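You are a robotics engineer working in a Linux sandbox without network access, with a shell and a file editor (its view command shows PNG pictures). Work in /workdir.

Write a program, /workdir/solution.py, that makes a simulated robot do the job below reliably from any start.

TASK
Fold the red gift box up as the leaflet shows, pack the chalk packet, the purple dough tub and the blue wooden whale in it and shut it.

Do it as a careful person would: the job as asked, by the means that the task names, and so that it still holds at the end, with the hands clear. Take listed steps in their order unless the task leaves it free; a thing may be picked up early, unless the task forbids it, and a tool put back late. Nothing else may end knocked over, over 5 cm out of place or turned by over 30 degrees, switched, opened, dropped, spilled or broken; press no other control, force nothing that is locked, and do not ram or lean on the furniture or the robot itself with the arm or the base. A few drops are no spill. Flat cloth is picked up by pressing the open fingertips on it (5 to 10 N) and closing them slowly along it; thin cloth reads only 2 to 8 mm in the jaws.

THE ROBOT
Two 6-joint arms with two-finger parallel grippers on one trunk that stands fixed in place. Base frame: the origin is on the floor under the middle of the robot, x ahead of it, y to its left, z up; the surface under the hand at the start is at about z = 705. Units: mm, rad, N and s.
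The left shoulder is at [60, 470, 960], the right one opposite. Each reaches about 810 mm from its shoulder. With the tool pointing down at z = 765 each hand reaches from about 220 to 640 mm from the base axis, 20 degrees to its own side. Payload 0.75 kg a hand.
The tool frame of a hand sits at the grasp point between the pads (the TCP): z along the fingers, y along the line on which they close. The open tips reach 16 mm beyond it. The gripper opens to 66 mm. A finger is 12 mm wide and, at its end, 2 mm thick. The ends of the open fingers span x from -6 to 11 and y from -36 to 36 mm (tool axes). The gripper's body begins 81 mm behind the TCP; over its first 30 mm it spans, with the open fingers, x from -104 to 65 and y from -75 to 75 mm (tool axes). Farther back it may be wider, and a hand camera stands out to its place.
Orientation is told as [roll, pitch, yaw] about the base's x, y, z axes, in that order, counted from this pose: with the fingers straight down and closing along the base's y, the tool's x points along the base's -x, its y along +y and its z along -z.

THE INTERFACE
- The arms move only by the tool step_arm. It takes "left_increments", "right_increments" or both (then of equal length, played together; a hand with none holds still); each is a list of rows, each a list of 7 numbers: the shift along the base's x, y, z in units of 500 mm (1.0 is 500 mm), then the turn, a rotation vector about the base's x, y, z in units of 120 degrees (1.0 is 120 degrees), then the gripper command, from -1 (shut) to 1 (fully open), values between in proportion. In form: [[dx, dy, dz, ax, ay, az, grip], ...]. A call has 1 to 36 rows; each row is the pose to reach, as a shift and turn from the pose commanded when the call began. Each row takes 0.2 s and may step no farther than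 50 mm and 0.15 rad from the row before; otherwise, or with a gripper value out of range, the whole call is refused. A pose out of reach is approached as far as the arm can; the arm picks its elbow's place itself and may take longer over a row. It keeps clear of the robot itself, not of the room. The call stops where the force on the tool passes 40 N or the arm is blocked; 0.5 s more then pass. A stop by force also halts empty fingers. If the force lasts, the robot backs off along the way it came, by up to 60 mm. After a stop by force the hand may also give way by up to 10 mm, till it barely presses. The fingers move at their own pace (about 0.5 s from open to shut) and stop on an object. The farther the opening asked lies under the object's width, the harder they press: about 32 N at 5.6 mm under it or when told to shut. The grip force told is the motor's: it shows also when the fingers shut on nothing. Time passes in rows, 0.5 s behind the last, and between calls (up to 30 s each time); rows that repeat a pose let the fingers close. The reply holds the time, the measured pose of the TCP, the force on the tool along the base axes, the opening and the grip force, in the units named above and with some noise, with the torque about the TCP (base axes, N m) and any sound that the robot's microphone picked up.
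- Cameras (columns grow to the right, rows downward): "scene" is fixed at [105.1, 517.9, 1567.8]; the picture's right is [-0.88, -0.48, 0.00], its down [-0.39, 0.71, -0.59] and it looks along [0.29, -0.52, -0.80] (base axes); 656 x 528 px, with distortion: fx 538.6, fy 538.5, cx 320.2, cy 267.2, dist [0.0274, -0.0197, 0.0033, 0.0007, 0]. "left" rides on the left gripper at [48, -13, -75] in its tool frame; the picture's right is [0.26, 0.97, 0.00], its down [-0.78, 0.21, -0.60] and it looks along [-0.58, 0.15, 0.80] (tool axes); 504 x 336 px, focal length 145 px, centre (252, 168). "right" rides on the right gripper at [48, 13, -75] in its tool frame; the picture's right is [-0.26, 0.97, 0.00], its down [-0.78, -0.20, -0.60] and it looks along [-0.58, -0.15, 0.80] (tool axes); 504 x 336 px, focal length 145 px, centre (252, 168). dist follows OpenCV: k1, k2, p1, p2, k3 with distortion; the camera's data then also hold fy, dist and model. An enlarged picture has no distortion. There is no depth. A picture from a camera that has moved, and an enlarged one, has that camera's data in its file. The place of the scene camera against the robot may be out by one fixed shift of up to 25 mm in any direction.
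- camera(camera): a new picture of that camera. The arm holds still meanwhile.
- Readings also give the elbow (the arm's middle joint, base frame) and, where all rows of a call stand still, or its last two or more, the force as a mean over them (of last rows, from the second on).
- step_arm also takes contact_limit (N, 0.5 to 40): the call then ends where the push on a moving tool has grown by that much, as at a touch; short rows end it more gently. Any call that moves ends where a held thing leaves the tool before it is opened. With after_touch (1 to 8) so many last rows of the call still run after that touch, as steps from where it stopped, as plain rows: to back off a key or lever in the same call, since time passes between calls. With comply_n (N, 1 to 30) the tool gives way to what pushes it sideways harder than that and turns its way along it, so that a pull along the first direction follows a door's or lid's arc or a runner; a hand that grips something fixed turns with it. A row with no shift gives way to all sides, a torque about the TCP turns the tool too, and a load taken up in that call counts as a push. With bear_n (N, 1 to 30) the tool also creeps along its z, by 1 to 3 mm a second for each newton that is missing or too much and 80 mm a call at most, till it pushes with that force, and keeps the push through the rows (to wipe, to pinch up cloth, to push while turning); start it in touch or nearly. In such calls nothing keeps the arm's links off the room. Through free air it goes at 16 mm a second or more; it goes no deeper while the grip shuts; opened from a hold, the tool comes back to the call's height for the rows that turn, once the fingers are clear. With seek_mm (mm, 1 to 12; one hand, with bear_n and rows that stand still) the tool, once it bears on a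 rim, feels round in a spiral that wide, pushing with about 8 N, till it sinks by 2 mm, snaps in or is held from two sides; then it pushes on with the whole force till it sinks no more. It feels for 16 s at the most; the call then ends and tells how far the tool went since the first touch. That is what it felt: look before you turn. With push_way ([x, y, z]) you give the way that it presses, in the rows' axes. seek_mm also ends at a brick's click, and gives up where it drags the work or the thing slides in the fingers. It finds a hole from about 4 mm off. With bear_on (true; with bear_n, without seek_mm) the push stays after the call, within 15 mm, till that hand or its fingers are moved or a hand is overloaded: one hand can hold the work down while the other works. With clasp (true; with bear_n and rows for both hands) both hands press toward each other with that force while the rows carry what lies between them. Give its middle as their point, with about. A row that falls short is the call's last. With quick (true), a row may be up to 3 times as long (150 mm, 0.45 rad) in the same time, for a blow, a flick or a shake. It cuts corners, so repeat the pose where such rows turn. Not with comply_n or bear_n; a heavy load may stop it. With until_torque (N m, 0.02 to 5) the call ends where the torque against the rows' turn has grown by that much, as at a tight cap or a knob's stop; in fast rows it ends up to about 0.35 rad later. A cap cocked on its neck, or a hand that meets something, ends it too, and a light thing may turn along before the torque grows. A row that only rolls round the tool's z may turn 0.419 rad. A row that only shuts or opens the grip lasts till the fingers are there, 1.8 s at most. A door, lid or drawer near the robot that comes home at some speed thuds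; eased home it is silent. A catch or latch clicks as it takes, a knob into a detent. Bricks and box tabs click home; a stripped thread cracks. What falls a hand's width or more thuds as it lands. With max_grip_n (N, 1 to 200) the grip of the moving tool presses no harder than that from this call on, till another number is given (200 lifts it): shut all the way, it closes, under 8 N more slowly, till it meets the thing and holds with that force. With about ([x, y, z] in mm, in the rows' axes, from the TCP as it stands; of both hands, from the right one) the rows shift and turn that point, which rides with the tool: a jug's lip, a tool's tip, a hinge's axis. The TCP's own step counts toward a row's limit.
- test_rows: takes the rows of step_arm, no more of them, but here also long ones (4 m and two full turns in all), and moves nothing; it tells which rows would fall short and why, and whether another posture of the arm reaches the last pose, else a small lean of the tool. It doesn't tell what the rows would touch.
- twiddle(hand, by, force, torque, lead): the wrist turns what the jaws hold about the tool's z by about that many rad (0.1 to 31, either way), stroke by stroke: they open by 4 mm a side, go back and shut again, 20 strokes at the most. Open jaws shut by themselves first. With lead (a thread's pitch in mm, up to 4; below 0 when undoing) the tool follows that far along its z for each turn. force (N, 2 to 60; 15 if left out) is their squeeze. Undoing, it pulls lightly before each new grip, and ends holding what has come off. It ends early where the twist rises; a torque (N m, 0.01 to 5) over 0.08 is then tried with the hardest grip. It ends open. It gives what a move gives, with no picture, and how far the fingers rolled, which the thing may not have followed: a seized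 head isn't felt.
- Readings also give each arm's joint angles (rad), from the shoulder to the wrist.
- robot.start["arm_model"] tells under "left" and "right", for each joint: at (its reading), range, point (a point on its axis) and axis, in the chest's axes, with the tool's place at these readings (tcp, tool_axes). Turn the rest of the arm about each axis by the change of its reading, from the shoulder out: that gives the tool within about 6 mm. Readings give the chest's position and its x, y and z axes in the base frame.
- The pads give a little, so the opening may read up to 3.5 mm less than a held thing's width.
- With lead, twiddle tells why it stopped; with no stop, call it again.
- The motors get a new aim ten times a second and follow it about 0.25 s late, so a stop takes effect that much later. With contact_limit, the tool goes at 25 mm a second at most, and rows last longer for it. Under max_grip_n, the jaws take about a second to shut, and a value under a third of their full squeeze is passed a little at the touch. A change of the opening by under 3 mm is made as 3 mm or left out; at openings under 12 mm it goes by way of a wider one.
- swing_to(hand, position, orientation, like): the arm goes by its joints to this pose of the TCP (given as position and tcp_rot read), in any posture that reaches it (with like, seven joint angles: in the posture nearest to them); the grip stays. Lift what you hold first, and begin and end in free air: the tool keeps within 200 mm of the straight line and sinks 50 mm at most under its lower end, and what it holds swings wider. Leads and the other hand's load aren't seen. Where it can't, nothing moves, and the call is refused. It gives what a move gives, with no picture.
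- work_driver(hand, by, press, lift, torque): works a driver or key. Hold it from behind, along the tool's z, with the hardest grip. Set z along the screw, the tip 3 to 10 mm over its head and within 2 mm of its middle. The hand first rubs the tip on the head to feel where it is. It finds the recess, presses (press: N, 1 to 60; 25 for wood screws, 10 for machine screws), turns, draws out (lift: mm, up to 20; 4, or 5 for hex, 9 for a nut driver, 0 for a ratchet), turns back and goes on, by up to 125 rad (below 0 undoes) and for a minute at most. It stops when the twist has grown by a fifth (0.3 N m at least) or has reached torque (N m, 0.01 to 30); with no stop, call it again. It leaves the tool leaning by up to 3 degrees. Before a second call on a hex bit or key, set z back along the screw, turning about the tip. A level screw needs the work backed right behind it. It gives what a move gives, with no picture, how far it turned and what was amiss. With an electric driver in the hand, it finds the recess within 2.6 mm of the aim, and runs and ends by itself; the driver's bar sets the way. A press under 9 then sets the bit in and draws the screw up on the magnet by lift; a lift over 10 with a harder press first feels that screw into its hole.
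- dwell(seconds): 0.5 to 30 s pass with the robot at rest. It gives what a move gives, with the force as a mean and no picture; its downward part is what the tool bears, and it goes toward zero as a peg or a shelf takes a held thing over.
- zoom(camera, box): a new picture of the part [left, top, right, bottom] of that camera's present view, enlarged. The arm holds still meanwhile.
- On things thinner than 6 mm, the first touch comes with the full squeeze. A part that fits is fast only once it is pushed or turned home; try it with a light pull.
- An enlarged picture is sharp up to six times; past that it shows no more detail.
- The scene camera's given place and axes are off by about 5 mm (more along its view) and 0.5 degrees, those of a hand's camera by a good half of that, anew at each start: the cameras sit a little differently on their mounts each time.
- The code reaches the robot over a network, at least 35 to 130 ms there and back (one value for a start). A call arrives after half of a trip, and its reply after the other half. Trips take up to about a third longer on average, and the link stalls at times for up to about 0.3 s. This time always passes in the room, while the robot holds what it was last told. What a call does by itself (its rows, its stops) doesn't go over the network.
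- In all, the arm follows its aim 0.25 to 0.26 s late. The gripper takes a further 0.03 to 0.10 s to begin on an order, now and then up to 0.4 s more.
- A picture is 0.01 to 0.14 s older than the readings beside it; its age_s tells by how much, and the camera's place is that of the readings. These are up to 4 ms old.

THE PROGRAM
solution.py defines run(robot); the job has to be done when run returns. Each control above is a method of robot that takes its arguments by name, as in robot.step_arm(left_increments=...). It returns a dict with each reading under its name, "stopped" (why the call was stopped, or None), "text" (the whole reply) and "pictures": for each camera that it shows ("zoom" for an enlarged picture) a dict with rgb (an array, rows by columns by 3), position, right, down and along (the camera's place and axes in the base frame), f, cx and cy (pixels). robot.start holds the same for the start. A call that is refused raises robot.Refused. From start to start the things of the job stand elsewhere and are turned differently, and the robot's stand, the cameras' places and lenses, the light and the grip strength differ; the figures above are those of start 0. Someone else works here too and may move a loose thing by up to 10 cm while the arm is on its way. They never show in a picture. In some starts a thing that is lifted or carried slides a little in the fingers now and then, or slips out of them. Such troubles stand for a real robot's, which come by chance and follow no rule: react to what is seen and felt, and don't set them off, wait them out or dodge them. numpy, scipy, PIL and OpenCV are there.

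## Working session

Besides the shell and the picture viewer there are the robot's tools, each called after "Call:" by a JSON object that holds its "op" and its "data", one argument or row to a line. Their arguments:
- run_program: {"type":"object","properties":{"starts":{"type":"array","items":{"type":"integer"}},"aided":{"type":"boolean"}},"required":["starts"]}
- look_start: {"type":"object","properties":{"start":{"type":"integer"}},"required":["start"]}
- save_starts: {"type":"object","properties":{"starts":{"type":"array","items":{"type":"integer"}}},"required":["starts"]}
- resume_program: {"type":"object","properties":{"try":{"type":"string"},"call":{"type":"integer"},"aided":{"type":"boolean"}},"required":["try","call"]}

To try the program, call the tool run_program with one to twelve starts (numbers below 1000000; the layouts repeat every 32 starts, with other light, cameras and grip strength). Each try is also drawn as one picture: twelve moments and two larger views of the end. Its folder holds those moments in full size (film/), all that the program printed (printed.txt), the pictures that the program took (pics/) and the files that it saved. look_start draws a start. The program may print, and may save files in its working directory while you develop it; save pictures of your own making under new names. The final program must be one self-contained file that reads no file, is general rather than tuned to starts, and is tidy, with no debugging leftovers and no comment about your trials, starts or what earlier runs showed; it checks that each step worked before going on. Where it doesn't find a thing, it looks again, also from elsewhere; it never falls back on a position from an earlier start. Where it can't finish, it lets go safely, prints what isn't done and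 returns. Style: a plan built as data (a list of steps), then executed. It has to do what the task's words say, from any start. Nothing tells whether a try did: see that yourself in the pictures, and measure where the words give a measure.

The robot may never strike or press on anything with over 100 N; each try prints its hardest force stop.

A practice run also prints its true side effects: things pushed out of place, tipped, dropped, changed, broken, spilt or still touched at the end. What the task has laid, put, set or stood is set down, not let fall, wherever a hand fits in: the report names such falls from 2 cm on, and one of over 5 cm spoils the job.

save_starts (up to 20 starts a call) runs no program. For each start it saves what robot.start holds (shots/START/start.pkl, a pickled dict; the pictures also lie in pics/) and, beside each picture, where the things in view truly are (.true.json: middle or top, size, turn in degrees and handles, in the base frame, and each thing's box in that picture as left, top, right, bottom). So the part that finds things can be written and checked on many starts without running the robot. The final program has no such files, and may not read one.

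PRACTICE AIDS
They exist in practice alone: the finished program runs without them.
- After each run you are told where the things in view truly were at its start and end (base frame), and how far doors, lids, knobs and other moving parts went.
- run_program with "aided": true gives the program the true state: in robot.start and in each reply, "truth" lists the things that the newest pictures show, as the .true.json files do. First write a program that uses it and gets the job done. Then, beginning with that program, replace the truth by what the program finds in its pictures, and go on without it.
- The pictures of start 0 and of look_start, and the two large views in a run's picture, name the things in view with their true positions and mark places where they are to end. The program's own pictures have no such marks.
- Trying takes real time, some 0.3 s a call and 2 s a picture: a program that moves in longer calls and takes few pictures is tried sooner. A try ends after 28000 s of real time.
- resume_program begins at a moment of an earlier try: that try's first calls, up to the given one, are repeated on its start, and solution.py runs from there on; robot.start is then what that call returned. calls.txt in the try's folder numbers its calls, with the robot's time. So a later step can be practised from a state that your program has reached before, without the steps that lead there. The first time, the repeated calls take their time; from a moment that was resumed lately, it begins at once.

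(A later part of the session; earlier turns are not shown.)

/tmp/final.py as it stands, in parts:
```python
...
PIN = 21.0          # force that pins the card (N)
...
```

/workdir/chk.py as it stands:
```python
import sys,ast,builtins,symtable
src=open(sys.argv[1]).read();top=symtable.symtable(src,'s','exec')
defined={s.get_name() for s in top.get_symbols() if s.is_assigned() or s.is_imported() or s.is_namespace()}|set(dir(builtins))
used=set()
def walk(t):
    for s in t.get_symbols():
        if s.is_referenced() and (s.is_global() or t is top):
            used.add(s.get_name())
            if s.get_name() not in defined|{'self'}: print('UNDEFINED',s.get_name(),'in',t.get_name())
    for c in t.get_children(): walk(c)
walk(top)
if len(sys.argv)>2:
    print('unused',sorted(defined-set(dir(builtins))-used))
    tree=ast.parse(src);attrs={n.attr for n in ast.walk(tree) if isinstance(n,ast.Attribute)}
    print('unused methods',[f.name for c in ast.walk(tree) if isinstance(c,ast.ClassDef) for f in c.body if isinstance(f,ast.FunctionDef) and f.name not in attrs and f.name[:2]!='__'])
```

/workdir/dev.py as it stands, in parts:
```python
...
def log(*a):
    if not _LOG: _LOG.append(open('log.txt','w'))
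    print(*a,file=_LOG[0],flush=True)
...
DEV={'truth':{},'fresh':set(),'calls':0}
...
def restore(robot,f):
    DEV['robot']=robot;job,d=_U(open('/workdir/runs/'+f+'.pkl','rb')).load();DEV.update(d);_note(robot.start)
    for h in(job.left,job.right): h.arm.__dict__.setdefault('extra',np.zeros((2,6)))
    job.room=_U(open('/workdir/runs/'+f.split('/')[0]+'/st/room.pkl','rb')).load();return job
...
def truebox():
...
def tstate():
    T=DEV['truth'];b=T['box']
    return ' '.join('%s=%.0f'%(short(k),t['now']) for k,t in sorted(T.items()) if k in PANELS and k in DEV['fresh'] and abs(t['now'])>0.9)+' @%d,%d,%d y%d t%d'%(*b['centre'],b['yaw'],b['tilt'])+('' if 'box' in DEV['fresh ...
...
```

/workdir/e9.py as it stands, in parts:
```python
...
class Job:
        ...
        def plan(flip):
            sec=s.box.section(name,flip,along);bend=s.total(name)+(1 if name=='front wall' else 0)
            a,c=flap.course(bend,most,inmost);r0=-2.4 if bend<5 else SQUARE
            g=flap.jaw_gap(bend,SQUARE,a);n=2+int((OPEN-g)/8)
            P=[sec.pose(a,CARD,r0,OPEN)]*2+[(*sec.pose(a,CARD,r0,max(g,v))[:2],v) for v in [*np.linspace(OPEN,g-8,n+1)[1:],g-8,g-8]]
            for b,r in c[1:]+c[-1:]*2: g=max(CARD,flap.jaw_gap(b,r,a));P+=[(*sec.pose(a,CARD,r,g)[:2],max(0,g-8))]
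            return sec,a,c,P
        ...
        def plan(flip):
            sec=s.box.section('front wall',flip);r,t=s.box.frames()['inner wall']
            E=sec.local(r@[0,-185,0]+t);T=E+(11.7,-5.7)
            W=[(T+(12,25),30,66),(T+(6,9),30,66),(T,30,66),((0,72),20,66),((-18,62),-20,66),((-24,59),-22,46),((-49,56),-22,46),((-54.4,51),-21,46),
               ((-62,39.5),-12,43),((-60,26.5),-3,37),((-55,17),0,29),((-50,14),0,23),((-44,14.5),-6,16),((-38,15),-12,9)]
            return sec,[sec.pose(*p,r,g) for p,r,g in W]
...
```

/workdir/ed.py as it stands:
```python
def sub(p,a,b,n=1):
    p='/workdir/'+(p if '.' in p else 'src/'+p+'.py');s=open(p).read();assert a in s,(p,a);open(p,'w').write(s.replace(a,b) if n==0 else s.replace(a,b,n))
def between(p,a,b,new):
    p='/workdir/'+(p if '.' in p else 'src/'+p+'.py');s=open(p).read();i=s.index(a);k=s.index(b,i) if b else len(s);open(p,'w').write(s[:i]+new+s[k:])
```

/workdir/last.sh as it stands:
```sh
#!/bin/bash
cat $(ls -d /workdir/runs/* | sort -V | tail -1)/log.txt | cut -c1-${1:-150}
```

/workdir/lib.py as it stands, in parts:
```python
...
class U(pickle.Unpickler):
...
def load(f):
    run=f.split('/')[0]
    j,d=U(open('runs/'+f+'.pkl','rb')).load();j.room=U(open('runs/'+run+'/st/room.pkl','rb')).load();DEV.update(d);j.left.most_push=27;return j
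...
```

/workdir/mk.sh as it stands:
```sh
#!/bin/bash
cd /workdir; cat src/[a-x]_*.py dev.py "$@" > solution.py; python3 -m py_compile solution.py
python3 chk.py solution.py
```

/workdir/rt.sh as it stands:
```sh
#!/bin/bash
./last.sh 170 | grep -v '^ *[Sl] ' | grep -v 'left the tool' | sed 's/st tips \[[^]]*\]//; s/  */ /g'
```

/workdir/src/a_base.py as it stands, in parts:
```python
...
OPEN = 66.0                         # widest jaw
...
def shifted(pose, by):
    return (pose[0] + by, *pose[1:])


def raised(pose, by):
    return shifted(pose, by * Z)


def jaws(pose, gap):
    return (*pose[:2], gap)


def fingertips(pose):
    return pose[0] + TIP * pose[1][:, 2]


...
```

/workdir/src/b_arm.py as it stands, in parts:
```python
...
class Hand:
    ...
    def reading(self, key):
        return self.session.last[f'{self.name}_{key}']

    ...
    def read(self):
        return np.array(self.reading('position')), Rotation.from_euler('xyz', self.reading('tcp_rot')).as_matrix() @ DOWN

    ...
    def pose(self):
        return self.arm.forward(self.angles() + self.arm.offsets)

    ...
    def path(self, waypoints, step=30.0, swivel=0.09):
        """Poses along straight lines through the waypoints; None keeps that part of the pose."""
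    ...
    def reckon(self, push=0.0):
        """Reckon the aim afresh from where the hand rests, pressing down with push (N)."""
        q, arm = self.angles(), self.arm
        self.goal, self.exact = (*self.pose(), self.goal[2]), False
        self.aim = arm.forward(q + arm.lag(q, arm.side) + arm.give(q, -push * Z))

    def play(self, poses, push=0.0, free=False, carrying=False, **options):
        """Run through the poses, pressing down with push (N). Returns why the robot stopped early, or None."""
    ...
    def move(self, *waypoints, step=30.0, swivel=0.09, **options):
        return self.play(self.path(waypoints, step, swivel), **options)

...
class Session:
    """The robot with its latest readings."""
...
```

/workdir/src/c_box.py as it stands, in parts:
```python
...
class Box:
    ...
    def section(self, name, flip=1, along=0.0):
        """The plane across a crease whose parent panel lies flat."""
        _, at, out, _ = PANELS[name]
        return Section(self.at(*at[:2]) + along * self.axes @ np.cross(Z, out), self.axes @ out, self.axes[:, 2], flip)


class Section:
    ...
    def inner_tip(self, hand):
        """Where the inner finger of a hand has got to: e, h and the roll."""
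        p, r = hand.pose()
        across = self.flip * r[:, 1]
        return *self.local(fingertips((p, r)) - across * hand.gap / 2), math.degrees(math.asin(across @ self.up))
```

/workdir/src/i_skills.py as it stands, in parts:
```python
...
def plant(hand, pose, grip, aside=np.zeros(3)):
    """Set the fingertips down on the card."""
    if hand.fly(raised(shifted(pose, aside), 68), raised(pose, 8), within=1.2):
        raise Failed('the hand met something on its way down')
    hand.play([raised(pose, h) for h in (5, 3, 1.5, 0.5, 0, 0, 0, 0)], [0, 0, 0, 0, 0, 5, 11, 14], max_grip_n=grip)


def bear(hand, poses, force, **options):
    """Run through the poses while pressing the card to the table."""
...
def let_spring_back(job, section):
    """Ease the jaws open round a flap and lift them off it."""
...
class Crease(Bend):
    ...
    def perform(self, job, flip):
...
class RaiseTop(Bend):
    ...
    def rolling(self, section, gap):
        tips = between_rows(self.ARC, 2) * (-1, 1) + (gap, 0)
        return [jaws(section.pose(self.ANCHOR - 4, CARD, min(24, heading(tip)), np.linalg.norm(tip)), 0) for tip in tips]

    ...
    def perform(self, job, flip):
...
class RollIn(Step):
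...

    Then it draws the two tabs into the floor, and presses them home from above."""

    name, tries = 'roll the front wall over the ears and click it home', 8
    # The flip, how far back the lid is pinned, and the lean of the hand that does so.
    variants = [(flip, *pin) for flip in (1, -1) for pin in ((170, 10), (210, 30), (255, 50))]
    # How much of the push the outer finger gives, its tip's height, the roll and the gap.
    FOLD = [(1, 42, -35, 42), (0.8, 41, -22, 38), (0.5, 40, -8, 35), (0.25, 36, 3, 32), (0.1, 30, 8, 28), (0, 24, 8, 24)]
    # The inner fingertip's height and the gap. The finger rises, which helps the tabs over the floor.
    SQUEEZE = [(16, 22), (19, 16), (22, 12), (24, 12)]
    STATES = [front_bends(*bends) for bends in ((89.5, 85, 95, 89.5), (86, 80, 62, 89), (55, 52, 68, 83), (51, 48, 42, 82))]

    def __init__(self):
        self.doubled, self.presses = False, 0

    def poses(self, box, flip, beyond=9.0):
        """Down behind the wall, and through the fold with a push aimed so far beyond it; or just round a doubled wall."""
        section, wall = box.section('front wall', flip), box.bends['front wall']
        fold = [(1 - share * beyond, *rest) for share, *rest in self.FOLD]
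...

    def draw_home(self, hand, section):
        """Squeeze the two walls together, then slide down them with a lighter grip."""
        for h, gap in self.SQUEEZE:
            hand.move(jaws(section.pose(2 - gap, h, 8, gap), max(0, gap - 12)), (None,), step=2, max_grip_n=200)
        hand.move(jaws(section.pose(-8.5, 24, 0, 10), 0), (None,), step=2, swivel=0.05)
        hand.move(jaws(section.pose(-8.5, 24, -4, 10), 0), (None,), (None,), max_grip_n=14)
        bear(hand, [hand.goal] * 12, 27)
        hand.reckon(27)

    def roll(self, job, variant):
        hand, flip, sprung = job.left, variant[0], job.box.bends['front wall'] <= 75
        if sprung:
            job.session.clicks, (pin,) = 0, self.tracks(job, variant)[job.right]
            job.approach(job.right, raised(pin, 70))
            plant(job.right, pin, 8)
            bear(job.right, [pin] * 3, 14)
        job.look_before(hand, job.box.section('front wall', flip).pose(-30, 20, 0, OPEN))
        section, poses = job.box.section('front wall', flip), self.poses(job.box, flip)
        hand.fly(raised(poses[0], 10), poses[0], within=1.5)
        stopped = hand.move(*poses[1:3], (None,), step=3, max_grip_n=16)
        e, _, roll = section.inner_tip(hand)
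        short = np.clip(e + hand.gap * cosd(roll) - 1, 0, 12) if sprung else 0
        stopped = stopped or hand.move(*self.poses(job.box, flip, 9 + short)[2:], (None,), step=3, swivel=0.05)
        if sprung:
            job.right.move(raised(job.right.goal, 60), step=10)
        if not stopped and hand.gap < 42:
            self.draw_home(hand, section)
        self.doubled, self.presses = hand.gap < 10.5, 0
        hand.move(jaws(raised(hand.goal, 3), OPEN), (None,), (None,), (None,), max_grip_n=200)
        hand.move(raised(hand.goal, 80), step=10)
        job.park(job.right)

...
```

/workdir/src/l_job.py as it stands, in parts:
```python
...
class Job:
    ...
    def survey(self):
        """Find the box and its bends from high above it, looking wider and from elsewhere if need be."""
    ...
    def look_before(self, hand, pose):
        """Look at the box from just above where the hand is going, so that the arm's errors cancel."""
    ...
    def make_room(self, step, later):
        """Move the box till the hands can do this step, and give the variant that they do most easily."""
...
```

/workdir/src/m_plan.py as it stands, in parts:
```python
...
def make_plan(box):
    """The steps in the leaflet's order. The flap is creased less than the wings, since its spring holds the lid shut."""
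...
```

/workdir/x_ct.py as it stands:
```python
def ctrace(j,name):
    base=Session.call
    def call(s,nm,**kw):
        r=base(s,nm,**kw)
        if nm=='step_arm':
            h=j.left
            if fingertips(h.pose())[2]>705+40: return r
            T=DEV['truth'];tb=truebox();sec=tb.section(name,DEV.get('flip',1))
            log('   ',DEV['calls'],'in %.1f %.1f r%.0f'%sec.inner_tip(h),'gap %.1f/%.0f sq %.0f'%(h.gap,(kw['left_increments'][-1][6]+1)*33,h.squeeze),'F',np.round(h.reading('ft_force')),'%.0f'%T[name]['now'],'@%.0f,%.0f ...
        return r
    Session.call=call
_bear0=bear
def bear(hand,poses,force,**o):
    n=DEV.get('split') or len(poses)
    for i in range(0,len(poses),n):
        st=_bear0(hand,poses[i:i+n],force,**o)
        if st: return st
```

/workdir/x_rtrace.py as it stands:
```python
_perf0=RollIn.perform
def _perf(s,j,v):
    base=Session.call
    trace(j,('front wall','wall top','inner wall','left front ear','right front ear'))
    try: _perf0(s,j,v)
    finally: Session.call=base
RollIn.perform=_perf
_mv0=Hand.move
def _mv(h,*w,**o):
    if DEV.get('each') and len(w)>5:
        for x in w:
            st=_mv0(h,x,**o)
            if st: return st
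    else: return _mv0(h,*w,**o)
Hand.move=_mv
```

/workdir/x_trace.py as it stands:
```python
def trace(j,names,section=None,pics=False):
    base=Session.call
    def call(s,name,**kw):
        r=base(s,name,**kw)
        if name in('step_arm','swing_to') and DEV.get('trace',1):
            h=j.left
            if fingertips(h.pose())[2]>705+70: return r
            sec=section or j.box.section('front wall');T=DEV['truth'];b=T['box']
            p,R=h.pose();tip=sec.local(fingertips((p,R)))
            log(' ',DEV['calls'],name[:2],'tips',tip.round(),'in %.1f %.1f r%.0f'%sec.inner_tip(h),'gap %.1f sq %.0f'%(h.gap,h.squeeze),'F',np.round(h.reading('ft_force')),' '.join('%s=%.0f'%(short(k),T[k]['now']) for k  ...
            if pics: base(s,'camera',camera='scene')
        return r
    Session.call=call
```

```bash
cd /workdir; ./brief.sh 139 | cut -c1-400; ./rt.sh | grep -E ' in -|heard' | sed 's/lfe=.*@/@/'
```

```text
#### 139_start13
7@381 wt: |e0.9 {off e-0 0.64} wt=9/9 |e0.9 {off e-2 0.76} wt=29/26 |e0.8 {off e-4 0.80} wt=57/35 wt=51/35 |e0.6 {off e-5 0.96} wt=86/38 |e0.7 {off e-3 0.98} wt=46/42 |e0.6 {off e-5 0.98} wt=48/44
8@505 fw: |e1.1 {off e-1 0.95} 25/22 |e1.3 {off e-5 0.97} 39/36
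9@543 ls: |e0.9 84/84
10@557 rs: |e2.1 88/86
11@571 rtfwo: >475,350,164 iw=37/43 |e0.6 {miss 7} ~ {told 2 0.89 iw=66 lbe=72 lfe=82 ls=84 rbe=80 rfe=84 rs=86 wt=44 @466,344,707 y164 t0} fw=54/?,wt=39/44 |e0.7 {miss 7} ~ ~ {told 0 0.99 fw=90 iw=104 lbe=72 lfe=90 ls=89 rbe=80 rfe=90 rs=89 wt=76 @464,343,707 y164 t0} fw=92/90,wt=81/76,iw=95/104 |e0.6 [665 ['heard: click, click']] .
670 end {fw=89 iw=90 lbe=72 ls=89 rbe=80 rfe=90 rs=89 wt=89 @463,343,707 y164 t0}
 601 in -3.2 62.0 r-34 gap 42.0 sq 0 F [4. 2. 1.] fw=54 wt=52 iw=57 @467,343,707 t0 
 602 in -28.7 65.7 r-34 gap 42.4 sq 2 F [ 3. 3. -1.] fw=79 wt=43 iw=52 @467,343,707 t0 
 603 in -28.6 37.1 r8 gap 28.6 sq 12 F [-12. 0. 29.] fw=91 wt=35 iw=103 @467,343,706 t0 
 604 in -23.0 26.3 r8 gap 24.4 sq 4 F [ 0. -0. 7.] fw=89 wt=51 iw=106 @467,343,706 t0 
 605 in -13.8 19.1 r8 gap 10.1 sq 6 F [-1. 0. 1.] fw=90 wt=70 iw=111 @464,340,706 t0 STOP
 606 in -12.5 25.2 r8 gap 9.0 sq 25 F [ 1. -1. -2.] fw=90 wt=69 iw=111 @467,341,710 t2 
 607 in -11.8 27.3 r8 gap 8.7 sq 25 F [ 1. 0. -2.] fw=90 wt=68 iw=112 @467,342,711 t3 
 608 in -11.0 27.7 r8 gap 8.7 sq 24 F [-2. 0. 0.] fw=90 wt=68 iw=112 @467,343,711 t3 
 609 in -9.8 27.4 r0 gap 8.3 sq 23 F [-1. 1. -1.] fw=90 wt=66 iw=114 @465,344,714 t0 
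 610 in -9.8 29.2 r-4 gap 8.3 sq 23 F [-2. 0. 2.] fw=90 wt=65 iw=115 @466,343,721 t4 
 611 in -11.3 5.4 r-4 gap 8.8 sq 14 F [-10. 1. 31.] fw=90 wt=73 iw=107 @463,343,707 t0 
 612 in -36.9 8.4 r-4 gap 65.9 sq 0 F [ 1. 1. -2.] fw=55 wt=44 iw=66 @467,351,706 t0 
 638 in -25.8 66.0 r-35 gap 42.2 sq 1 F [ 3. 3. -2.] fw=74 wt=41 iw=63 @466,344,707 t0 
 639 in -33.7 66.2 r-35 gap 42.2 sq 1 F [ 4. 3. -1.] fw=85 wt=41 iw=63 @466,344,707 t0 
 640 in -25.4 31.9 r8 gap 25.6 sq 10 F [-8. 1. 21.] fw=89 wt=42 iw=106 @466,344,706 t0 
 641 in -22.3 23.0 r8 gap 24.1 sq 2 F [ 0. -0. 1.] fw=89 wt=58 iw=101 @466,346,706 t0 STOP
 642 in -22.3 23.0 r8 gap 24.1 sq 2 F [1. 0. 0.] fw=89 wt=58 iw=101 @466,346,706 t0 
 643 in -14.5 23.4 r8 gap 10.1 sq 6 F [1. 0. 1.] fw=90 wt=67 iw=113 @465,341,707 t0 STOP
 644 in -14.2 23.8 r8 gap 9.4 sq 27 F [ 1. -1. 2.] fw=90 wt=66 iw=114 @465,341,707 t0 
 645 in -10.7 28.0 r8 gap 8.8 sq 26 F [ 2. -1. -1.] fw=90 wt=65 iw=115 @467,345,709 t2 
 646 in -10.1 28.3 r8 gap 8.8 sq 26 F [-0. -1. 1.] fw=90 wt=65 iw=114 @467,346,709 t2 
 647 in -7.6 29.7 r0 gap 8.2 sq 24 F [-3. 0. 1.] fw=90 wt=62 iw=118 @468,347,713 t1 
 648 in -7.7 30.9 r-4 gap 8.2 sq 24 F [-2. 0. 0.] fw=90 wt=62 iw=118 @467,346,718 t4 
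 649 in -10.9 3.9 r-4 gap 8.8 sq 14 F [-10. -0. 30.] fw=90 wt=76 iw=104 @464,345,708 t1 
 650 in -36.4 6.5 r-4 gap 66.0 sq 0 F [ 0. 0. -2.] fw=90 wt=76 iw=104 @464,343,707 t0 
 664 in -3.6 65.2 r0 gap 66.0 sq 0 F [0. 0. 1.] fw=90 wt=76 iw=104 @464,343,707 t0 
 call 665 step_arm None ['heard: click, click']
 665 in -3.5 56.0 r-0 gap 65.8 sq 0 F [ 1. -1. 16.] fw=90 wt=81 iw=98 @464,343,706 t0 
 666 in -4.0 54.7 r-0 gap 65.8 sq 0 F [-3. -0. 31.] fw=90 wt=90 iw=90 @464,343,706 t0 
```

```bash
cd /workdir; cat > r.py <<'E'
def run(robot):
    j=restore(robot,'139_start13/st/571');j.session.last=robot.start;h=j.left;h.reckon();h.goal=(*h.goal[:2],0)
    T=truebox();j.box=T
    trace(j,('front wall','wall top','inner wall','left side'))
    for g in (14,14,14,14,14,14,14,10,10,10,7,7,7,5,5):
        h.move(raised(h.goal,-3),step=1,max_grip_n=g)
    h.move((None,None,OPEN),(None,),(None,))
E
./mk.sh x_trace.py x_rtrace.py r.py
```

```text
(no output)
```

Call:
{"op": "resume_program", "data": {
  "try": "139_start13",
  "call": 609,
  "aided": true
}}

```text
start 13: the program ran to its end; ended at 1513 s after 16 calls; force stops 1, the hardest at 40 N; side effects: none; picture: runs/140_start13/film.png
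truly, at the start (base frame, mm): red gift box middle [520.0, 326.0, 706.0], turned 168.0 degrees; chalk packet middle [618.0, -125.0, 720.0], turned -88.0 degrees; red gift box inside top [520.0, 324.0, 708.0], turned 168.0 degrees; purple dough tub middle [531.0, -131.0, 725.0], turned -93.0 degrees; blue wooden whale middle [449.0, -111.0, 720.0], turned -101.0 degrees; red gift box right back ear middle [385.0, 250.0, 706.0], turned to 0.0 degrees (shut 90.0, open 0.0); red gift box right lid wing middle [374.0, 150.0, 706.0], turned to 0.0 degrees (shut 90.0, open 0.0); red gift box right side middle [405.0, 350.0, 706.0], turned to 0.0 degrees (shut 90.0, open 0.0); red gift box back wall middle [499.0, 226.0, 706.0], turned to -0.0 degrees (shut 90.0, open 0.0); red gift box lid middle [479.0, 131.0, 706.0], turned to -0.0 degrees (shut 90.0, open 0.0); red gift box lid flap middle [460.0, 41.0, 706.0], turned to 0.0 degrees (shut 90.0, open 0.0); tray of presents middle [532.0, -121.0, 712.0], turned -93.0 degrees; red gift box right front ear middle [426.0, 450.0, 706.0], turned to -0.0 degrees (shut 90.0, open 0.0); red gift box front wall middle [541.0, 426.0, 706.0], turned to -0.0 degrees (shut 90.0, open 0.0); red gift box left back ear middle [614.0, 203.0, 706.0], turned to 0.0 degrees (shut 90.0, open 0.0); red gift box left lid wing middle [583.0, 106.0, 706.0], turned to 0.0 degrees (shut 90.0, open 0.0)
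truly, at the end (base frame, mm): red gift box middle [468.0, 344.0, 707.0], turned 164.0 degrees; chalk packet middle [618.0, -125.0, 720.0], turned -88.0 degrees; red gift box inside top [467.0, 342.0, 708.0], turned 164.0 degrees; purple dough tub middle [531.0, -131.0, 725.0], turned -93.0 degrees; blue wooden whale middle [449.0, -111.0, 720.0], turned -101.0 degrees; red gift box front wall middle [489.0, 417.0, 732.0], turned to 89.5 degrees (shut 90.0, open 0.0); red gift box inner wall middle [487.0, 411.0, 734.0], turned to 100.3 degrees (shut 90.0, open 0.0); red gift box wall top middle [489.0, 414.0, 758.0], turned to 78.7 degrees (shut 90.0, open 0.0); red gift box left front ear middle [549.0, 396.0, 733.0], turned to 89.6 degrees (shut 90.0, open 0.0); red gift box lid flap middle [386.0, 64.0, 707.0], turned to 0.3 degrees (shut 90.0, open 0.0); red gift box right front ear middle [428.0, 432.0, 733.0], turned to 89.6 degrees (shut 90.0, open 0.0); red gift box lid middle [412.0, 152.0, 706.0], turned to 0.0 degrees (shut 90.0, open 0.0); red gift box left side middle [556.0, 318.0, 732.0], turned to 88.8 degrees (shut 90.0, open 0.0); red gift box right side middle [380.0, 370.0, 732.0], turned to 88.8 degrees (shut 90.0, open 0.0); red gift box left lid wing middle [513.0, 119.0, 707.0], turned to 0.1 degrees (shut 90.0, open 0.0); red gift box right lid wing middle [309.0, 179.0, 707.0], turned to 0.0 degrees (shut 90.0, open 0.0)
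truly, parts that move: red gift box right back ear turns from 90 (shut) to 0 (open) degrees: 0 at the start, 0 to 81.7 on the way, 79.9 at the end; red gift box right lid wing turns from 90 (shut) to 0 (open) degrees: 0 at the start, 0 to 0 on the way, 0 at the end; red gift box right side turns from 90 (shut) to 0 (open) degrees: 0 at the start, 0 to 92 on the way, 88.8 at the end; red gift box back wall turns from 90 (shut) to 0 (open) degrees: -0 at the start, -0.2 to 0.1 on the way, -0 at the end; red gift box lid turns from 90 (shut) to 0 (open) degrees: -0 at the start, -0.2 to 0.1 on the way, 0 at the end; red gift box lid flap turns from 90 (shut) to 0 (open) degrees: 0 at the start, 0 to 0.3 on the way, 0.3 at the end; red gift box right front ear turns from 90 (shut) to 0 (open) degrees: -0 at the start, -0 to 91.8 on the way, 89.6 at the end; red gift box front wall turns from 90 (shut) to 0 (open) degrees: -0 at the start, -2.9 to 90.6 on the way, 89.5 at the end
```

```bash
cd /workdir; ./rt.sh
```

```text
 572 in -1.1 18.8 r-0 gap 8.3 sq 23 F [-3. -0. 3.] fw=90 wt=65 iw=114 ls=88 @462,344,707 t0 
 573 in -0.7 18.1 r-0 gap 8.3 sq 23 F [-3. 1. 9.] fw=90 wt=65 iw=114 ls=88 @463,344,707 t0 
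 574 in -0.6 18.0 r-0 gap 8.3 sq 23 F [-6. 1. 17.] fw=90 wt=66 iw=114 ls=88 @463,344,707 t0 
 575 in -0.4 17.8 r-0 gap 8.3 sq 23 F [-10. 2. 22.] fw=90 wt=67 iw=113 ls=88 @463,344,707 t0 
 576 in -0.3 17.3 r-0 gap 8.5 sq 23 F [-10. 1. 25.] fw=90 wt=69 iw=111 ls=88 @464,344,707 t0 
 577 in -0.3 15.8 r0 gap 8.5 sq 24 F [-9. 1. 26.] fw=90 wt=71 iw=109 ls=88 @464,344,707 t0 
 578 in -0.2 13.1 r0 gap 8.5 sq 24 F [-9. 1. 26.] fw=90 wt=74 iw=107 ls=88 @464,344,707 t0 
 579 in -0.2 10.2 r0 gap 8.5 sq 23 F [-9. 1. 26.] fw=90 wt=75 iw=105 ls=89 @464,344,707 t0 
 580 in -0.3 8.0 r0 gap 8.5 sq 24 F [-9. 0. 26.] fw=90 wt=77 iw=104 ls=89 @464,344,707 t0 
 581 in -0.2 5.1 r0 gap 8.5 sq 23 F [-8. -0. 25.] fw=90 wt=78 iw=102 ls=89 @464,344,707 t0 
 call 582 step_arm None ['heard: click, click']
 582 in -0.2 3.9 r0 gap 8.3 sq 24 F [-11. 1. 30.] fw=90 wt=80 iw=101 ls=89 @464,344,707 t0 
 583 in -0.0 3.8 r0 gap 8.3 sq 23 F [-14. 2. 35.] fw=90 wt=80 iw=101 ls=89 @464,344,707 t0 
 call 584 step_arm row 2 passed its limit at 40 N 
 584 in -0.3 4.1 r0 gap 8.3 sq 23 F [-1. 0. 6.] fw=90 wt=80 iw=101 ls=89 @465,344,707 t0 STOP
 585 in -0.1 4.4 r0 gap 8.3 sq 23 F [-2. 0. 2.] fw=90 wt=80 iw=101 ls=89 @466,344,707 t0 
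 586 in 0.2 4.4 r0 gap 8.3 sq 23 F [-2. 0. 3.] fw=90 wt=80 iw=101 ls=89 @468,344,707 t0 
 587 in -28.3 4.6 r0 gap 66.0 sq 0 F [0. 0. 1.] fw=90 wt=79 iw=100 ls=89 @468,344,707 t0 
```

```bash
cd /workdir; python3 - <<'E'
from ed import *
sub('i_skills','''    # The inner fingertip's height and the gap. The finger rises, which helps the tabs over the floor.
    SQUEEZE = [(16, 22), (19, 16), (22, 12), (24, 12)]
''','''    # The inner fingertip's height, the roll and the gap. The finger rises, which helps the tabs over the floor.
    SQUEEZE = [(22, 6, 22), (26, 3, 16), (28, 1, 12)]
''')
s=open('src/i_skills.py').read()
a=s.index('    def draw_home');b=s.index('    def roll(self')
s=s[:a]+'''    def draw_home(self, hand, section):
        """Squeeze the two walls together and slide slowly down them, which draws the tabs into the floor."""
        for h, roll, gap in self.SQUEEZE:
            hand.move(jaws(section.pose(2 - gap, h, roll, gap), gap - 12), (None,), step=2, max_grip_n=22)
        for h, push in ((24, 10), (17, 18), (10, 18), (3, 18)):
            poses = hand.path([jaws(section.pose(-8.5, h, 0, 10), 0)], step=0.25)
            if hand.session.clicks >= 2 or hand.play(poses, push):
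                break

'''+s[b:]
open('src/i_skills.py','w').write(s)
E
cat > r.py <<'E'
def run(robot):
    j=restore(robot,'130_start13/st/526');plan=make_plan(DEV['box0']);s=plan[11];v=j.make_room(s,plan[12:]);s.perform(j,v)
E
./mk.sh x_trace.py x_rtrace.py r.py
```

```text
(no output)
```

Call:
{"op": "resume_program", "data": {
  "try": "130_start13",
  "call": 526,
  "aided": true
}}

```text
start 13: the program ran to its end; ended at 1265 s after 60 calls; force stops 0; side effects: none; picture: runs/141_start13/film.png
truly, at the start (base frame, mm): red gift box middle [520.0, 326.0, 706.0], turned 168.0 degrees; chalk packet middle [618.0, -125.0, 720.0], turned -88.0 degrees; red gift box inside top [520.0, 324.0, 708.0], turned 168.0 degrees; purple dough tub middle [531.0, -131.0, 725.0], turned -93.0 degrees; blue wooden whale middle [449.0, -111.0, 720.0], turned -101.0 degrees; red gift box right back ear middle [385.0, 250.0, 706.0], turned to 0.0 degrees (shut 90.0, open 0.0); red gift box right lid wing middle [374.0, 150.0, 706.0], turned to 0.0 degrees (shut 90.0, open 0.0); red gift box right side middle [405.0, 350.0, 706.0], turned to 0.0 degrees (shut 90.0, open 0.0); red gift box back wall middle [499.0, 226.0, 706.0], turned to -0.0 degrees (shut 90.0, open 0.0); red gift box lid middle [479.0, 131.0, 706.0], turned to -0.0 degrees (shut 90.0, open 0.0); red gift box lid flap middle [460.0, 41.0, 706.0], turned to 0.0 degrees (shut 90.0, open 0.0); tray of presents middle [532.0, -121.0, 712.0], turned -93.0 degrees; red gift box right front ear middle [426.0, 450.0, 706.0], turned to -0.0 degrees (shut 90.0, open 0.0); red gift box front wall middle [541.0, 426.0, 706.0], turned to -0.0 degrees (shut 90.0, open 0.0); red gift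 box left back ear middle [614.0, 203.0, 706.0], turned to 0.0 degrees (shut 90.0, open 0.0); red gift box left lid wing middle [583.0, 106.0, 706.0], turned to 0.0 degrees (shut 90.0, open 0.0)
truly, at the end (base frame, mm): red gift box middle [467.0, 348.0, 707.0], turned 166.0 degrees; chalk packet middle [618.0, -125.0, 720.0], turned -88.0 degrees; red gift box inside top [467.0, 347.0, 708.0], turned 166.0 degrees; purple dough tub middle [531.0, -131.0, 725.0], turned -93.0 degrees; blue wooden whale middle [449.0, -111.0, 720.0], turned -101.0 degrees; red gift box right back ear middle [385.0, 289.0, 734.0], turned to 80.3 degrees (shut 90.0, open 0.0); red gift box left back ear middle [512.0, 253.0, 735.0], turned to 72.6 degrees (shut 90.0, open 0.0); red gift box inner wall middle [488.0, 429.0, 763.0], turned to 70.3 degrees (shut 90.0, open 0.0); red gift box right side middle [377.0, 372.0, 732.0], turned to 86.2 degrees (shut 90.0, open 0.0); red gift box back wall middle [442.0, 249.0, 707.0], turned to -0.0 degrees (shut 90.0, open 0.0); red gift box left side middle [559.0, 325.0, 732.0], turned to 84.0 degrees (shut 90.0, open 0.0); red gift box lid middle [418.0, 155.0, 706.0], turned to 0.0 degrees (shut 90.0, open 0.0); red gift box wall top middle [494.0, 452.0, 751.0], turned to 36.6 degrees (shut 90.0, open 0.0); red gift box right front ear middle [424.0, 438.0, 734.0], turned to 84.7 degrees (shut 90.0, open 0.0); red gift box right lid wing middle [314.0, 179.0, 706.0], turned to 0.0 degrees (shut 90.0, open 0.0); red gift box left front ear middle [550.0, 407.0, 735.0], turned to 83.1 degrees (shut 90.0, open 0.0)
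truly, parts that move: red gift box right back ear turns from 90 (shut) to 0 (open) degrees: 0 at the start, 0 to 81.7 on the way, 80.3 at the end; red gift box right lid wing turns from 90 (shut) to 0 (open) degrees: 0 at the start, 0 to 0 on the way, 0 at the end; red gift box right side turns from 90 (shut) to 0 (open) degrees: 0 at the start, 0 to 92 on the way, 86.2 at the end; red gift box back wall turns from 90 (shut) to 0 (open) degrees: -0 at the start, -0.4 to 0.1 on the way, -0 at the end; red gift box lid turns from 90 (shut) to 0 (open) degrees: -0 at the start, -0 to 0.5 on the way, 0 at the end; red gift box lid flap turns from 90 (shut) to 0 (open) degrees: 0 at the start, 0 to 0.2 on the way, 0.2 at the end; red gift box right front ear turns from 90 (shut) to 0 (open) degrees: -0 at the start, -0 to 111.3 on the way, 84.7 at the end; red gift box front wall turns from 90 (shut) to 0 (open) degrees: -0 at the start, -1.3 to 93.8 on the way, 53.6 at the end
```

```bash
cd /workdir; ./rt.sh
```

```text
 move [518. 472. 150.] [498. 352. 165.] 7
 move [500. 355. 165.] [480. 355. 165.] 2
 try (1, 255, 50) ease 0.6
 miss 6
 568 in -13.4 65.2 r-35 gap 42.0 sq 0 F [ 3. 2. -2.] fw=71 wt=41 iw=55 lfe=86 rfe=87 @471,350,707 t0 
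 569 in -31.1 68.3 r-35 gap 42.2 sq 1 F [ 3. 4. -0.] fw=90 wt=35 iw=51 lfe=94 rfe=92 @471,350,707 t0 
 570 in -22.7 35.8 r8 gap 27.9 sq 14 F [-10. 2. 27.] fw=91 wt=34 iw=104 lfe=92 rfe=92 @471,349,706 t0 
 571 in -18.8 26.3 r8 gap 24.8 sq 3 F [-0. -0. 7.] fw=90 wt=49 iw=105 lfe=91 rfe=91 @471,350,706 t0 
 572 in -13.0 25.0 r6 gap 10.7 sq 3 F [ 1. -1. 1.] fw=90 wt=61 iw=117 lfe=90 rfe=90 @467,343,706 t0 STOP
 573 in -10.2 32.6 r3 gap 8.3 sq 17 F [ 0. 1. -2.] fw=90 wt=61 iw=119 lfe=90 rfe=90 @468,345,711 t2 
 574 in -8.3 32.9 r1 gap 8.2 sq 19 F [-0. -0. -2.] fw=90 wt=61 iw=119 lfe=90 rfe=90 @468,347,713 t0 
 575 in -8.7 25.8 r-0 gap 8.2 sq 20 F [-2. -0. 4.] fw=90 wt=61 iw=119 lfe=90 rfe=90 @465,347,707 t0 
 576 in -8.2 24.5 r-0 gap 8.2 sq 20 F [-7. 2. 22.] fw=90 wt=62 iw=118 lfe=90 rfe=90 @466,347,707 t0 
 577 in -8.1 19.3 r-0 gap 8.3 sq 20 F [-6. 0. 23.] fw=90 wt=65 iw=115 lfe=90 rfe=90 @466,347,707 t0 
 578 in -7.9 13.3 r0 gap 8.5 sq 20 F [-4. 0. 23.] fw=90 wt=67 iw=112 lfe=90 rfe=90 @466,347,707 t0 
 579 in -34.7 4.3 r-0 gap 65.7 sq 0 F [ 1. 0. -1.] fw=58 wt=37 iw=71 lfe=84 rfe=86 @467,355,706 t0 
 told 2 0.90 iw=70 lbe=73 lfe=83 ls=84 rbe=80 rfe=85 rs=86 wt=37 @467,348,707 y166 t0
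```

```bash
cd /workdir; cat > r.py <<'E'
import time
def run(robot):
    j=restore(robot,'130_start13/st/257');plan=make_plan(DEV['box0'])
    ctrace(j,'right side')
    for k in range(3):
        s=plan[1];v=j.make_room(s,plan[2:]);DEV['flip']=v;s.perform(j,v);j.survey();log(tstate())
    t=time.time();j.session.call('dwell',seconds=30);log('real',time.time()-t)
E
./mk.sh x_ct.py r.py
```

```text
(no output)
```

Call:
{"op": "resume_program", "data": {
  "try": "130_start13",
  "call": 257,
  "aided": true
}}

```text
start 13: the program ran to its end; ended at 802 s after 82 calls; force stops 0; side effects: none; picture: runs/142_start13/film.png
truly, at the start (base frame, mm): red gift box middle [520.0, 326.0, 706.0], turned 168.0 degrees; chalk packet middle [618.0, -125.0, 720.0], turned -88.0 degrees; red gift box inside top [520.0, 324.0, 708.0], turned 168.0 degrees; purple dough tub middle [531.0, -131.0, 725.0], turned -93.0 degrees; blue wooden whale middle [449.0, -111.0, 720.0], turned -101.0 degrees; red gift box right back ear middle [385.0, 250.0, 706.0], turned to 0.0 degrees (shut 90.0, open 0.0); red gift box right lid wing middle [374.0, 150.0, 706.0], turned to 0.0 degrees (shut 90.0, open 0.0); red gift box right side middle [405.0, 350.0, 706.0], turned to 0.0 degrees (shut 90.0, open 0.0); red gift box back wall middle [499.0, 226.0, 706.0], turned to -0.0 degrees (shut 90.0, open 0.0); red gift box lid middle [479.0, 131.0, 706.0], turned to -0.0 degrees (shut 90.0, open 0.0); red gift box lid flap middle [460.0, 41.0, 706.0], turned to 0.0 degrees (shut 90.0, open 0.0); tray of presents middle [532.0, -121.0, 712.0], turned -93.0 degrees; red gift box right front ear middle [426.0, 450.0, 706.0], turned to -0.0 degrees (shut 90.0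, open 0.0); red gift box front wall middle [541.0, 426.0, 706.0], turned to -0.0 degrees (shut 90.0, open 0.0); red gift box left back ear middle [614.0, 203.0, 706.0], turned to 0.0 degrees (shut 90.0, open 0.0); red gift box left lid wing middle [583.0, 106.0, 706.0], turned to 0.0 degrees (shut 90.0, open 0.0)
truly, at the end (base frame, mm): red gift box middle [514.0, 461.0, 707.0], turned 179.0 degrees; chalk packet middle [618.0, -125.0, 720.0], turned -88.0 degrees; red gift box inside top [514.0, 459.0, 708.0], turned 179.0 degrees; purple dough tub middle [531.0, -131.0, 725.0], turned -93.0 degrees; blue wooden whale middle [449.0, -111.0, 720.0], turned -101.0 degrees; red gift box right side middle [422.0, 463.0, 732.0], turned to 87.9 degrees (shut 90.0, open 0.0); red gift box right back ear middle [414.0, 362.0, 732.0], turned to -12.2 degrees (shut 90.0, open 0.0); red gift box right front ear middle [418.0, 565.0, 732.0], turned to -12.0 degrees (shut 90.0, open 0.0); red gift box left side middle [610.0, 458.0, 732.0], turned to 81.8 degrees (shut 90.0, open 0.0); red gift box left back ear middle [607.0, 357.0, 732.0], turned to 0.7 degrees (shut 90.0, open 0.0); red gift box left front ear middle [611.0, 561.0, 732.0], turned to 0.6 degrees (shut 90.0, open 0.0); red gift box back wall middle [512.0, 358.0, 707.0], turned to -0.0 degrees (shut 90.0, open 0.0); red gift box front wall middle [517.0, 563.0, 707.0], turned to 0.0 degrees (shut 90.0, open 0.0); red gift box wall top middle [517.0, 592.0, 707.0], turned to -0.0 degrees (shut 90.0, open 0.0); red gift box inner wall middle [518.0, 620.0, 707.0], turned to -0.0 degrees (shut 90.0, open 0.0); red gift box lid middle [510.0, 261.0, 706.0], turned to 0.0 degrees (shut 90.0, open 0.0)
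truly, parts that move: red gift box right back ear turns from 90 (shut) to 0 (open) degrees: 0 at the start, -26.2 to 0.3 on the way, -12.2 at the end; red gift box right lid wing turns from 90 (shut) to 0 (open) degrees: 0 at the start, 0 to 0 on the way, 0 at the end; red gift box right side turns from 90 (shut) to 0 (open) degrees: 0 at the start, 0 to 147 on the way, 87.9 at the end; red gift box back wall turns from 90 (shut) to 0 (open) degrees: -0 at the start, -0.2 to 0.2 on the way, -0 at the end; red gift box lid turns from 90 (shut) to 0 (open) degrees: -0 at the start, -0.1 to 0.1 on the way, 0 at the end; red gift box lid flap turns from 90 (shut) to 0 (open) degrees: 0 at the start, 0 to 0 on the way, 0 at the end; red gift box right front ear turns from 90 (shut) to 0 (open) degrees: -0 at the start, -25.9 to 0.2 on the way, -12 at the end; red gift box front wall turns from 90 (shut) to 0 (open) degrees: -0 at the start, -0 to 0.5 on the way, 0 at the end
```

```bash
cd /workdir; ./rt.sh
```

```text
 move [517. 498. 152.] [497. 498. 167.] 2
 261 in -23.0 26.7 r-3 gap 41.9/38 sq 0 F [-2. -1. 1.] 86 @511,492 t0 
 262 in -22.7 26.0 r-3 gap 37.8/38 sq 0 F [ 0. -0. 1.] 86 @511,492 t0 
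 263 in -19.0 25.3 r-3 gap 37.8/38 sq 0 F [ 2. -0. -1.] 86 @511,492 t0 
 264 in -2.6 24.0 r-2 gap 7.5/0 sq 0 F [ 1. 1. -2.] 86 @511,492 t0 
 265 in -4.7 24.1 r-3 gap 2.0/0 sq 20 F [ 2. -0. 1.] 88 @488,493 t0 
 266 in -20.9 25.1 r-3 gap 34.1/34 sq 0 F [ 2. 0. -2.] 86 @488,493 t0 
 try 1 ease 0.7 87.0 160.0
 276 in -28.5 10.3 r-2 gap 66.0/66 sq 0 F [-2. -0. 1.] 86 @488,493 t0 
 277 in -31.1 3.2 r-2 gap 65.3/66 sq 0 F [-7. -0. 24.] 86 @489,493 t0 
 278 in -24.5 5.6 r48 gap 9.2/1 sq 10 F [-10. 1. 24.] 146 @489,493 t0 
 280 in -17.4 14.5 r48 gap 2.0/66 sq 33 F [ 0. -1. 0.] 136 @497,490 t0 STOP
 281 in -13.4 14.4 r32 gap 65.5/66 sq 0 F [ 3. 0. -1.] 88 @506,489 t0 
ls=82 rbe=-12 rfe=-12 rs=88 @506,489,707 y166 t0
 move [512. 495. 165.] [512. 495. 510.] 2
 289 in -24.0 24.9 r-1 gap 38.5/38 sq 0 F [-1. -0. 1.] 88 @506,489 t0 
 290 in -23.1 24.9 r-1 gap 38.5/38 sq 0 F [ 2. 0. -2.] 88 @506,489 t0 
 291 in -4.6 24.7 r-1 gap 2.1/0 sq 33 F [ 4. -0. 0.] 88 @505,489 t0 
 292 in -3.0 25.2 r-1 gap 2.0/0 sq 21 F [-2. 0. 1.] 89 @504,489 t0 
 293 in -19.4 25.6 r-1 gap 34.1/34 sq 0 F [-0. -0. 0.] 88 @504,489 t0 
 try 1 ease 0.6 89.0 160.0
 303 in -27.8 9.0 r-2 gap 66.0/66 sq 0 F [-1. -0. 1.] 88 @504,489 t0 
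 304 in -28.0 3.4 r-2 gap 65.7/66 sq 0 F [-5. 0. 19.] 88 @505,489 t0 
 305 in -21.0 5.1 r48 gap 9.1/1 sq 10 F [-11. 1. 22.] 144 @505,489 t0 
 307 in -12.0 9.5 r33 gap 65.8/66 sq 0 F [ 3. 0. -1.] 88 @515,484 t0 
ls=82 rbe=-12 rfe=-12 rs=88 @515,484,707 y151 t0
 move [521. 490. 150.] [501. 470. 180.] 3
 315 in -23.5 27.0 r-3 gap 39.4/38 sq 0 F [-1. -0. 2.] 88 @515,484 t0 
 316 in -21.7 24.8 r-2 gap 39.4/38 sq 0 F [-2. -1. 1.] 88 @515,484 t0 
 317 in -2.6 23.9 r-3 gap 2.0/0 sq 28 F [-1. -0. 2.] 88 @516,484 t0 
 318 in -5.8 25.3 r-5 gap 2.0/0 sq 20 F [ 2. 0. -2.] 85 @496,463 t0 
 319 in -21.6 27.2 r-5 gap 34.1/34 sq 0 F [ 2. 1. -2.] 85 @496,463 t0 
 try 1 ease 0.6 85.0 160.0
 329 in -31.4 10.7 r-1 gap 66.0/66 sq 0 F [-1. -1. 1.] 85 @496,463 t0 
 330 in -32.8 3.5 r-2 gap 65.8/66 sq 0 F [-3. 0. 17.] 85 @497,463 t0 
 331 in -24.9 5.4 r48 gap 8.5/1 sq 10 F [-8. -0. 22.] 146 @496,463 t0 
 333 in -18.1 12.8 r48 gap 2.7/66 sq 8 F [3. 0. 2.] 135 @503,461 t0 STOP
 334 in -15.8 12.7 r32 gap 65.7/66 sq 0 F [ 3. -0. -2.] 88 @514,461 t0 
ls=82 rbe=-12 rfe=-12 rs=88 @514,461,707 y179 t0
real 7.485577821731567
```

```bash
cd /workdir; cat > t.py <<'E'
exec(open('lib.py').read())
import glob,re
for run in sorted(glob.glob('runs/130_*')):
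    name=run.split('/')[1]
    L=open(run+'/log.txt').read()
    m={int(b):int(a) for a,b in re.findall(r'== mark (\d+) (\d+) ',L)}
    out=[]
    for k in (2,3,4,5,6,8,9,10,11):
        T=U(open(run+'/st/%d.pkl'%m[k],'rb')).load()[1]['truth']
        out.append('%d:%.0f,%.0f'%(k,T['left side']['now'],T['right side']['now']))
    print(name,*out, 'ears %.0f %.0f'%(T['left front ear']['now'],T['right front ear']['now']))
E
python3 t.py
```

```text
130_start100 2:83,81 3:83,71 4:77,71 5:77,70 6:79,70 8:79,70 9:74,74 10:74,82 11:84,81 ears 82 79
130_start13 2:82,86 3:72,86 4:72,72 5:72,72 6:72,78 8:72,78 9:77,79 10:84,79 11:84,86 ears 82 84
130_start18 2:85,82 3:73,82 4:73,78 5:72,78 6:69,74 8:70,74 9:72,72 10:86,72 11:85,83 ears 83 81
130_start20 2:83,79 3:83,72 4:78,72 5:78,73 6:79,73 8:79,73 9:76,76 10:76,84 11:83,83 ears 82 82
130_start34 2:84,86 3:71,86 4:71,84 5:72,84 6:72,75 8:73,75 9:74,74 10:84,74 11:83,86 ears 82 84
130_start5 2:80,86 3:74,85 4:74,78 5:70,78 6:70,82 8:70,82 9:74,80 10:81,80 11:81,80 ears 78 77
130_start60 2:82,85 3:70,82 4:72,76 5:73,76 6:71,82 8:71,82 9:76,79 10:84,80 11:83,85 ears 79 81
130_start8 2:83,84 3:82,73 4:76,73 5:76,75 6:76,75 8:76,75 9:78,78 10:78,84 11:83,84 ears 81 82
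```

```bash
cd /workdir; cat > r.py <<'E'
def run(robot):
    j=restore(robot,'139_start13/st/505');plan=make_plan(DEV['box0']);s=plan[7]
    base=Session.call
    def call(se,nm,**kw):
        r=base(se,nm,**kw)
        h=j.left
        if nm in('step_arm','dwell') and fingertips(h.pose())[2]<705+20:
            T=DEV['truth'];sec=j.box.section('wall top',DEV['flip'])
            log('   ',DEV['calls'],'in %.1f %.1f r%.0f'%sec.inner_tip(h),'gap %.1f sq %.0f'%(h.gap,h.squeeze),'F',np.round(h.reading('ft_force')),'%.0f %.0f %.0f'%tuple(T[k]['now'] for k in('front wall','wall top','inner wall')),'@%d,%d'%tuple(T['box']['centre'][:2]),'STOP'*bool(r['stopped']))
        return r
    Session.call=call
    v=j.make_room(s,plan[8:]);DEV['flip']=v
    hand=j.left;flip=v
    j.look_before(hand, s.poses(j.box, flip)[0])
    section, (*under, pinch, _) = j.box.section('wall top', flip), s.poses(j.box, flip)
    plant(hand, under[0], 12, 18 * section.out)
    bear(hand, under + [jaws(pinch, told) for told in (25, 21, 17, 13, 0, 0, 0)], PIN)
    poses = s.rolling(section, hand.gap)
    bear(hand, poses[:1] * 2 + poses[:4], 26, max_grip_n=14)
    for i in range(4,17,3): bear(hand, poses[i:i+3], 26, max_grip_n=25)
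    bear(hand,poses[-1:]*3,26)
    log('full');bear(hand,poses[-1:]*3,26,max_grip_n=200)
    for pull in (4,8,12):
        log('pull',pull);bear(hand,[shifted(poses[-1],-pull*section.out)]*3,26)
    let_spring_back(j,section)
E
./mk.sh r.py
```

```text
(no output)
```

Call:
{"op": "resume_program", "data": {
  "try": "139_start13",
  "call": 505,
  "aided": true
}}

```text
start 13: the program ran to its end; ended at 1275 s after 22 calls; force stops 0; side effects: none; picture: runs/143_start13/film.png
truly, at the start (base frame, mm): red gift box middle [520.0, 326.0, 706.0], turned 168.0 degrees; chalk packet middle [618.0, -125.0, 720.0], turned -88.0 degrees; red gift box inside top [520.0, 324.0, 708.0], turned 168.0 degrees; purple dough tub middle [531.0, -131.0, 725.0], turned -93.0 degrees; blue wooden whale middle [449.0, -111.0, 720.0], turned -101.0 degrees; red gift box right back ear middle [385.0, 250.0, 706.0], turned to 0.0 degrees (shut 90.0, open 0.0); red gift box right lid wing middle [374.0, 150.0, 706.0], turned to 0.0 degrees (shut 90.0, open 0.0); red gift box right side middle [405.0, 350.0, 706.0], turned to 0.0 degrees (shut 90.0, open 0.0); red gift box back wall middle [499.0, 226.0, 706.0], turned to -0.0 degrees (shut 90.0, open 0.0); red gift box lid middle [479.0, 131.0, 706.0], turned to -0.0 degrees (shut 90.0, open 0.0); red gift box lid flap middle [460.0, 41.0, 706.0], turned to 0.0 degrees (shut 90.0, open 0.0); tray of presents middle [532.0, -121.0, 712.0], turned -93.0 degrees; red gift box right front ear middle [426.0, 450.0, 706.0], turned to -0.0 degrees (shut 90.0, open 0.0); red gift box front wall middle [541.0, 426.0, 706.0], turned to -0.0 degrees (shut 90.0, open 0.0); red gift box left back ear middle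 [614.0, 203.0, 706.0], turned to 0.0 degrees (shut 90.0, open 0.0); red gift box left lid wing middle [583.0, 106.0, 706.0], turned to 0.0 degrees (shut 90.0, open 0.0)
truly, at the end (base frame, mm): red gift box middle [530.0, 481.0, 707.0], turned 148.0 degrees; chalk packet middle [618.0, -125.0, 720.0], turned -88.0 degrees; red gift box inside top [529.0, 479.0, 708.0], turned 148.0 degrees; purple dough tub middle [531.0, -131.0, 725.0], turned -93.0 degrees; blue wooden whale middle [449.0, -111.0, 720.0], turned -101.0 degrees; red gift box inner wall middle [597.0, 591.0, 736.0], turned to 51.0 degrees (shut 90.0, open 0.0); red gift box wall top middle [598.0, 591.0, 709.0], turned to 46.2 degrees (shut 90.0, open 0.0); red gift box front wall middle [583.0, 568.0, 707.0], turned to -0.0 degrees (shut 90.0, open 0.0); red gift box right front ear middle [513.0, 586.0, 738.0], turned to 75.4 degrees (shut 90.0, open 0.0); red gift box left front ear middle [635.0, 513.0, 739.0], turned to 69.8 degrees (shut 90.0, open 0.0); red gift box right side middle [447.0, 531.0, 732.0], turned to 77.6 degrees (shut 90.0, open 0.0); red gift box left side middle [614.0, 429.0, 731.0], turned to 72.7 degrees (shut 90.0, open 0.0); red gift box right back ear middle [429.0, 450.0, 737.0], turned to 79.9 degrees (shut 90.0, open 0.0); red gift box left back ear middle [549.0, 373.0, 739.0], turned to 72.3 degrees (shut 90.0, open 0.0); red gift box back wall middle [476.0, 393.0, 706.0], turned to 0.0 degrees (shut 90.0, open 0.0); gift box leaflet middle [807.0, 385.0, 838.0], turned -85.0 degrees
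truly, parts that move: red gift box right back ear turns from 90 (shut) to 0 (open) degrees: 0 at the start, 0 to 81.7 on the way, 79.9 at the end; red gift box right lid wing turns from 90 (shut) to 0 (open) degrees: 0 at the start, 0 to 0 on the way, 0 at the end; red gift box right side turns from 90 (shut) to 0 (open) degrees: 0 at the start, 0 to 77.6 on the way, 77.6 at the end; red gift box back wall turns from 90 (shut) to 0 (open) degrees: -0 at the start, -0.2 to 0.1 on the way, 0 at the end; red gift box lid turns from 90 (shut) to 0 (open) degrees: -0 at the start, -0 to -0 on the way, -0 at the end; red gift box lid flap turns from 90 (shut) to 0 (open) degrees: 0 at the start, 0 to 0 on the way, 0 at the end; red gift box right front ear turns from 90 (shut) to 0 (open) degrees: -0 at the start, -0 to 76.8 on the way, 75.4 at the end; red gift box front wall turns from 90 (shut) to 0 (open) degrees: -0 at the start, -2.9 to -0 on the way, -0 at the end
```

```bash
cd /workdir; ./rt.sh
```

```text
 try 1 ease 0.6
 509 in -17.9 10.9 r-2 gap 66.0 sq 0 F [0. 0. 0.] -0 36 53 @528,484 
 510 in -19.4 4.3 r-2 gap 66.0 sq 0 F [-4. -0. 19.] -0 36 53 @529,484 
 511 in -16.9 4.4 r-4 gap 23.7 sq 10 F [-1. 0. 20.] -0 49 53 @530,485 
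 512 in -16.7 4.4 r-2 gap 22.4 sq 13 F [-2. 0. 25.] -0 62 53 @530,485 
 513 in -13.0 4.5 r2 gap 17.0 sq 20 F [-1. 1. 27.] -0 83 32 @530,485 
 514 in -13.2 4.5 r8 gap 16.6 sq 20 F [-1. 1. 26.] -0 88 32 @530,485 
 515 in -12.7 4.8 r14 gap 16.2 sq 18 F [ 0. 2. 27.] -0 93 33 @530,485 
 516 in -4.0 4.9 r18 gap 3.6 sq 32 F [-1. 2. 28.] -0 80 35 @527,480 
 517 in -4.1 4.9 r19 gap 3.6 sq 32 F [ 2. 2. 27.] -0 82 35 @527,480 
 518 in -4.2 5.0 r19 gap 3.6 sq 33 F [ 2. 3. 27.] -0 82 34 @527,480 
full
 519 in -4.3 5.0 r19 gap 3.6 sq 33 F [ 2. 3. 27.] -0 82 34 @527,480 
pull 4
 520 in -4.2 5.2 r19 gap 3.5 sq 32 F [ 5. 4. 26.] -0 83 34 @527,480 
pull 8
 521 in -4.3 5.4 r19 gap 3.5 sq 32 F [ 7. 4. 25.] -0 84 33 @527,480 
pull 12
 522 in -4.4 5.4 r20 gap 3.4 sq 31 F [ 9. 6. 25.] -0 85 32 @527,480 
 523 in -0.9 4.8 r16 gap 65.7 sq 0 F [-6. -3. 20.] -0 47 53 @532,481 
 524 in -1.1 5.1 r5 gap 65.8 sq 0 F [-2. -1. 16.] -0 47 53 @532,481 
 off e-4 0.98
```

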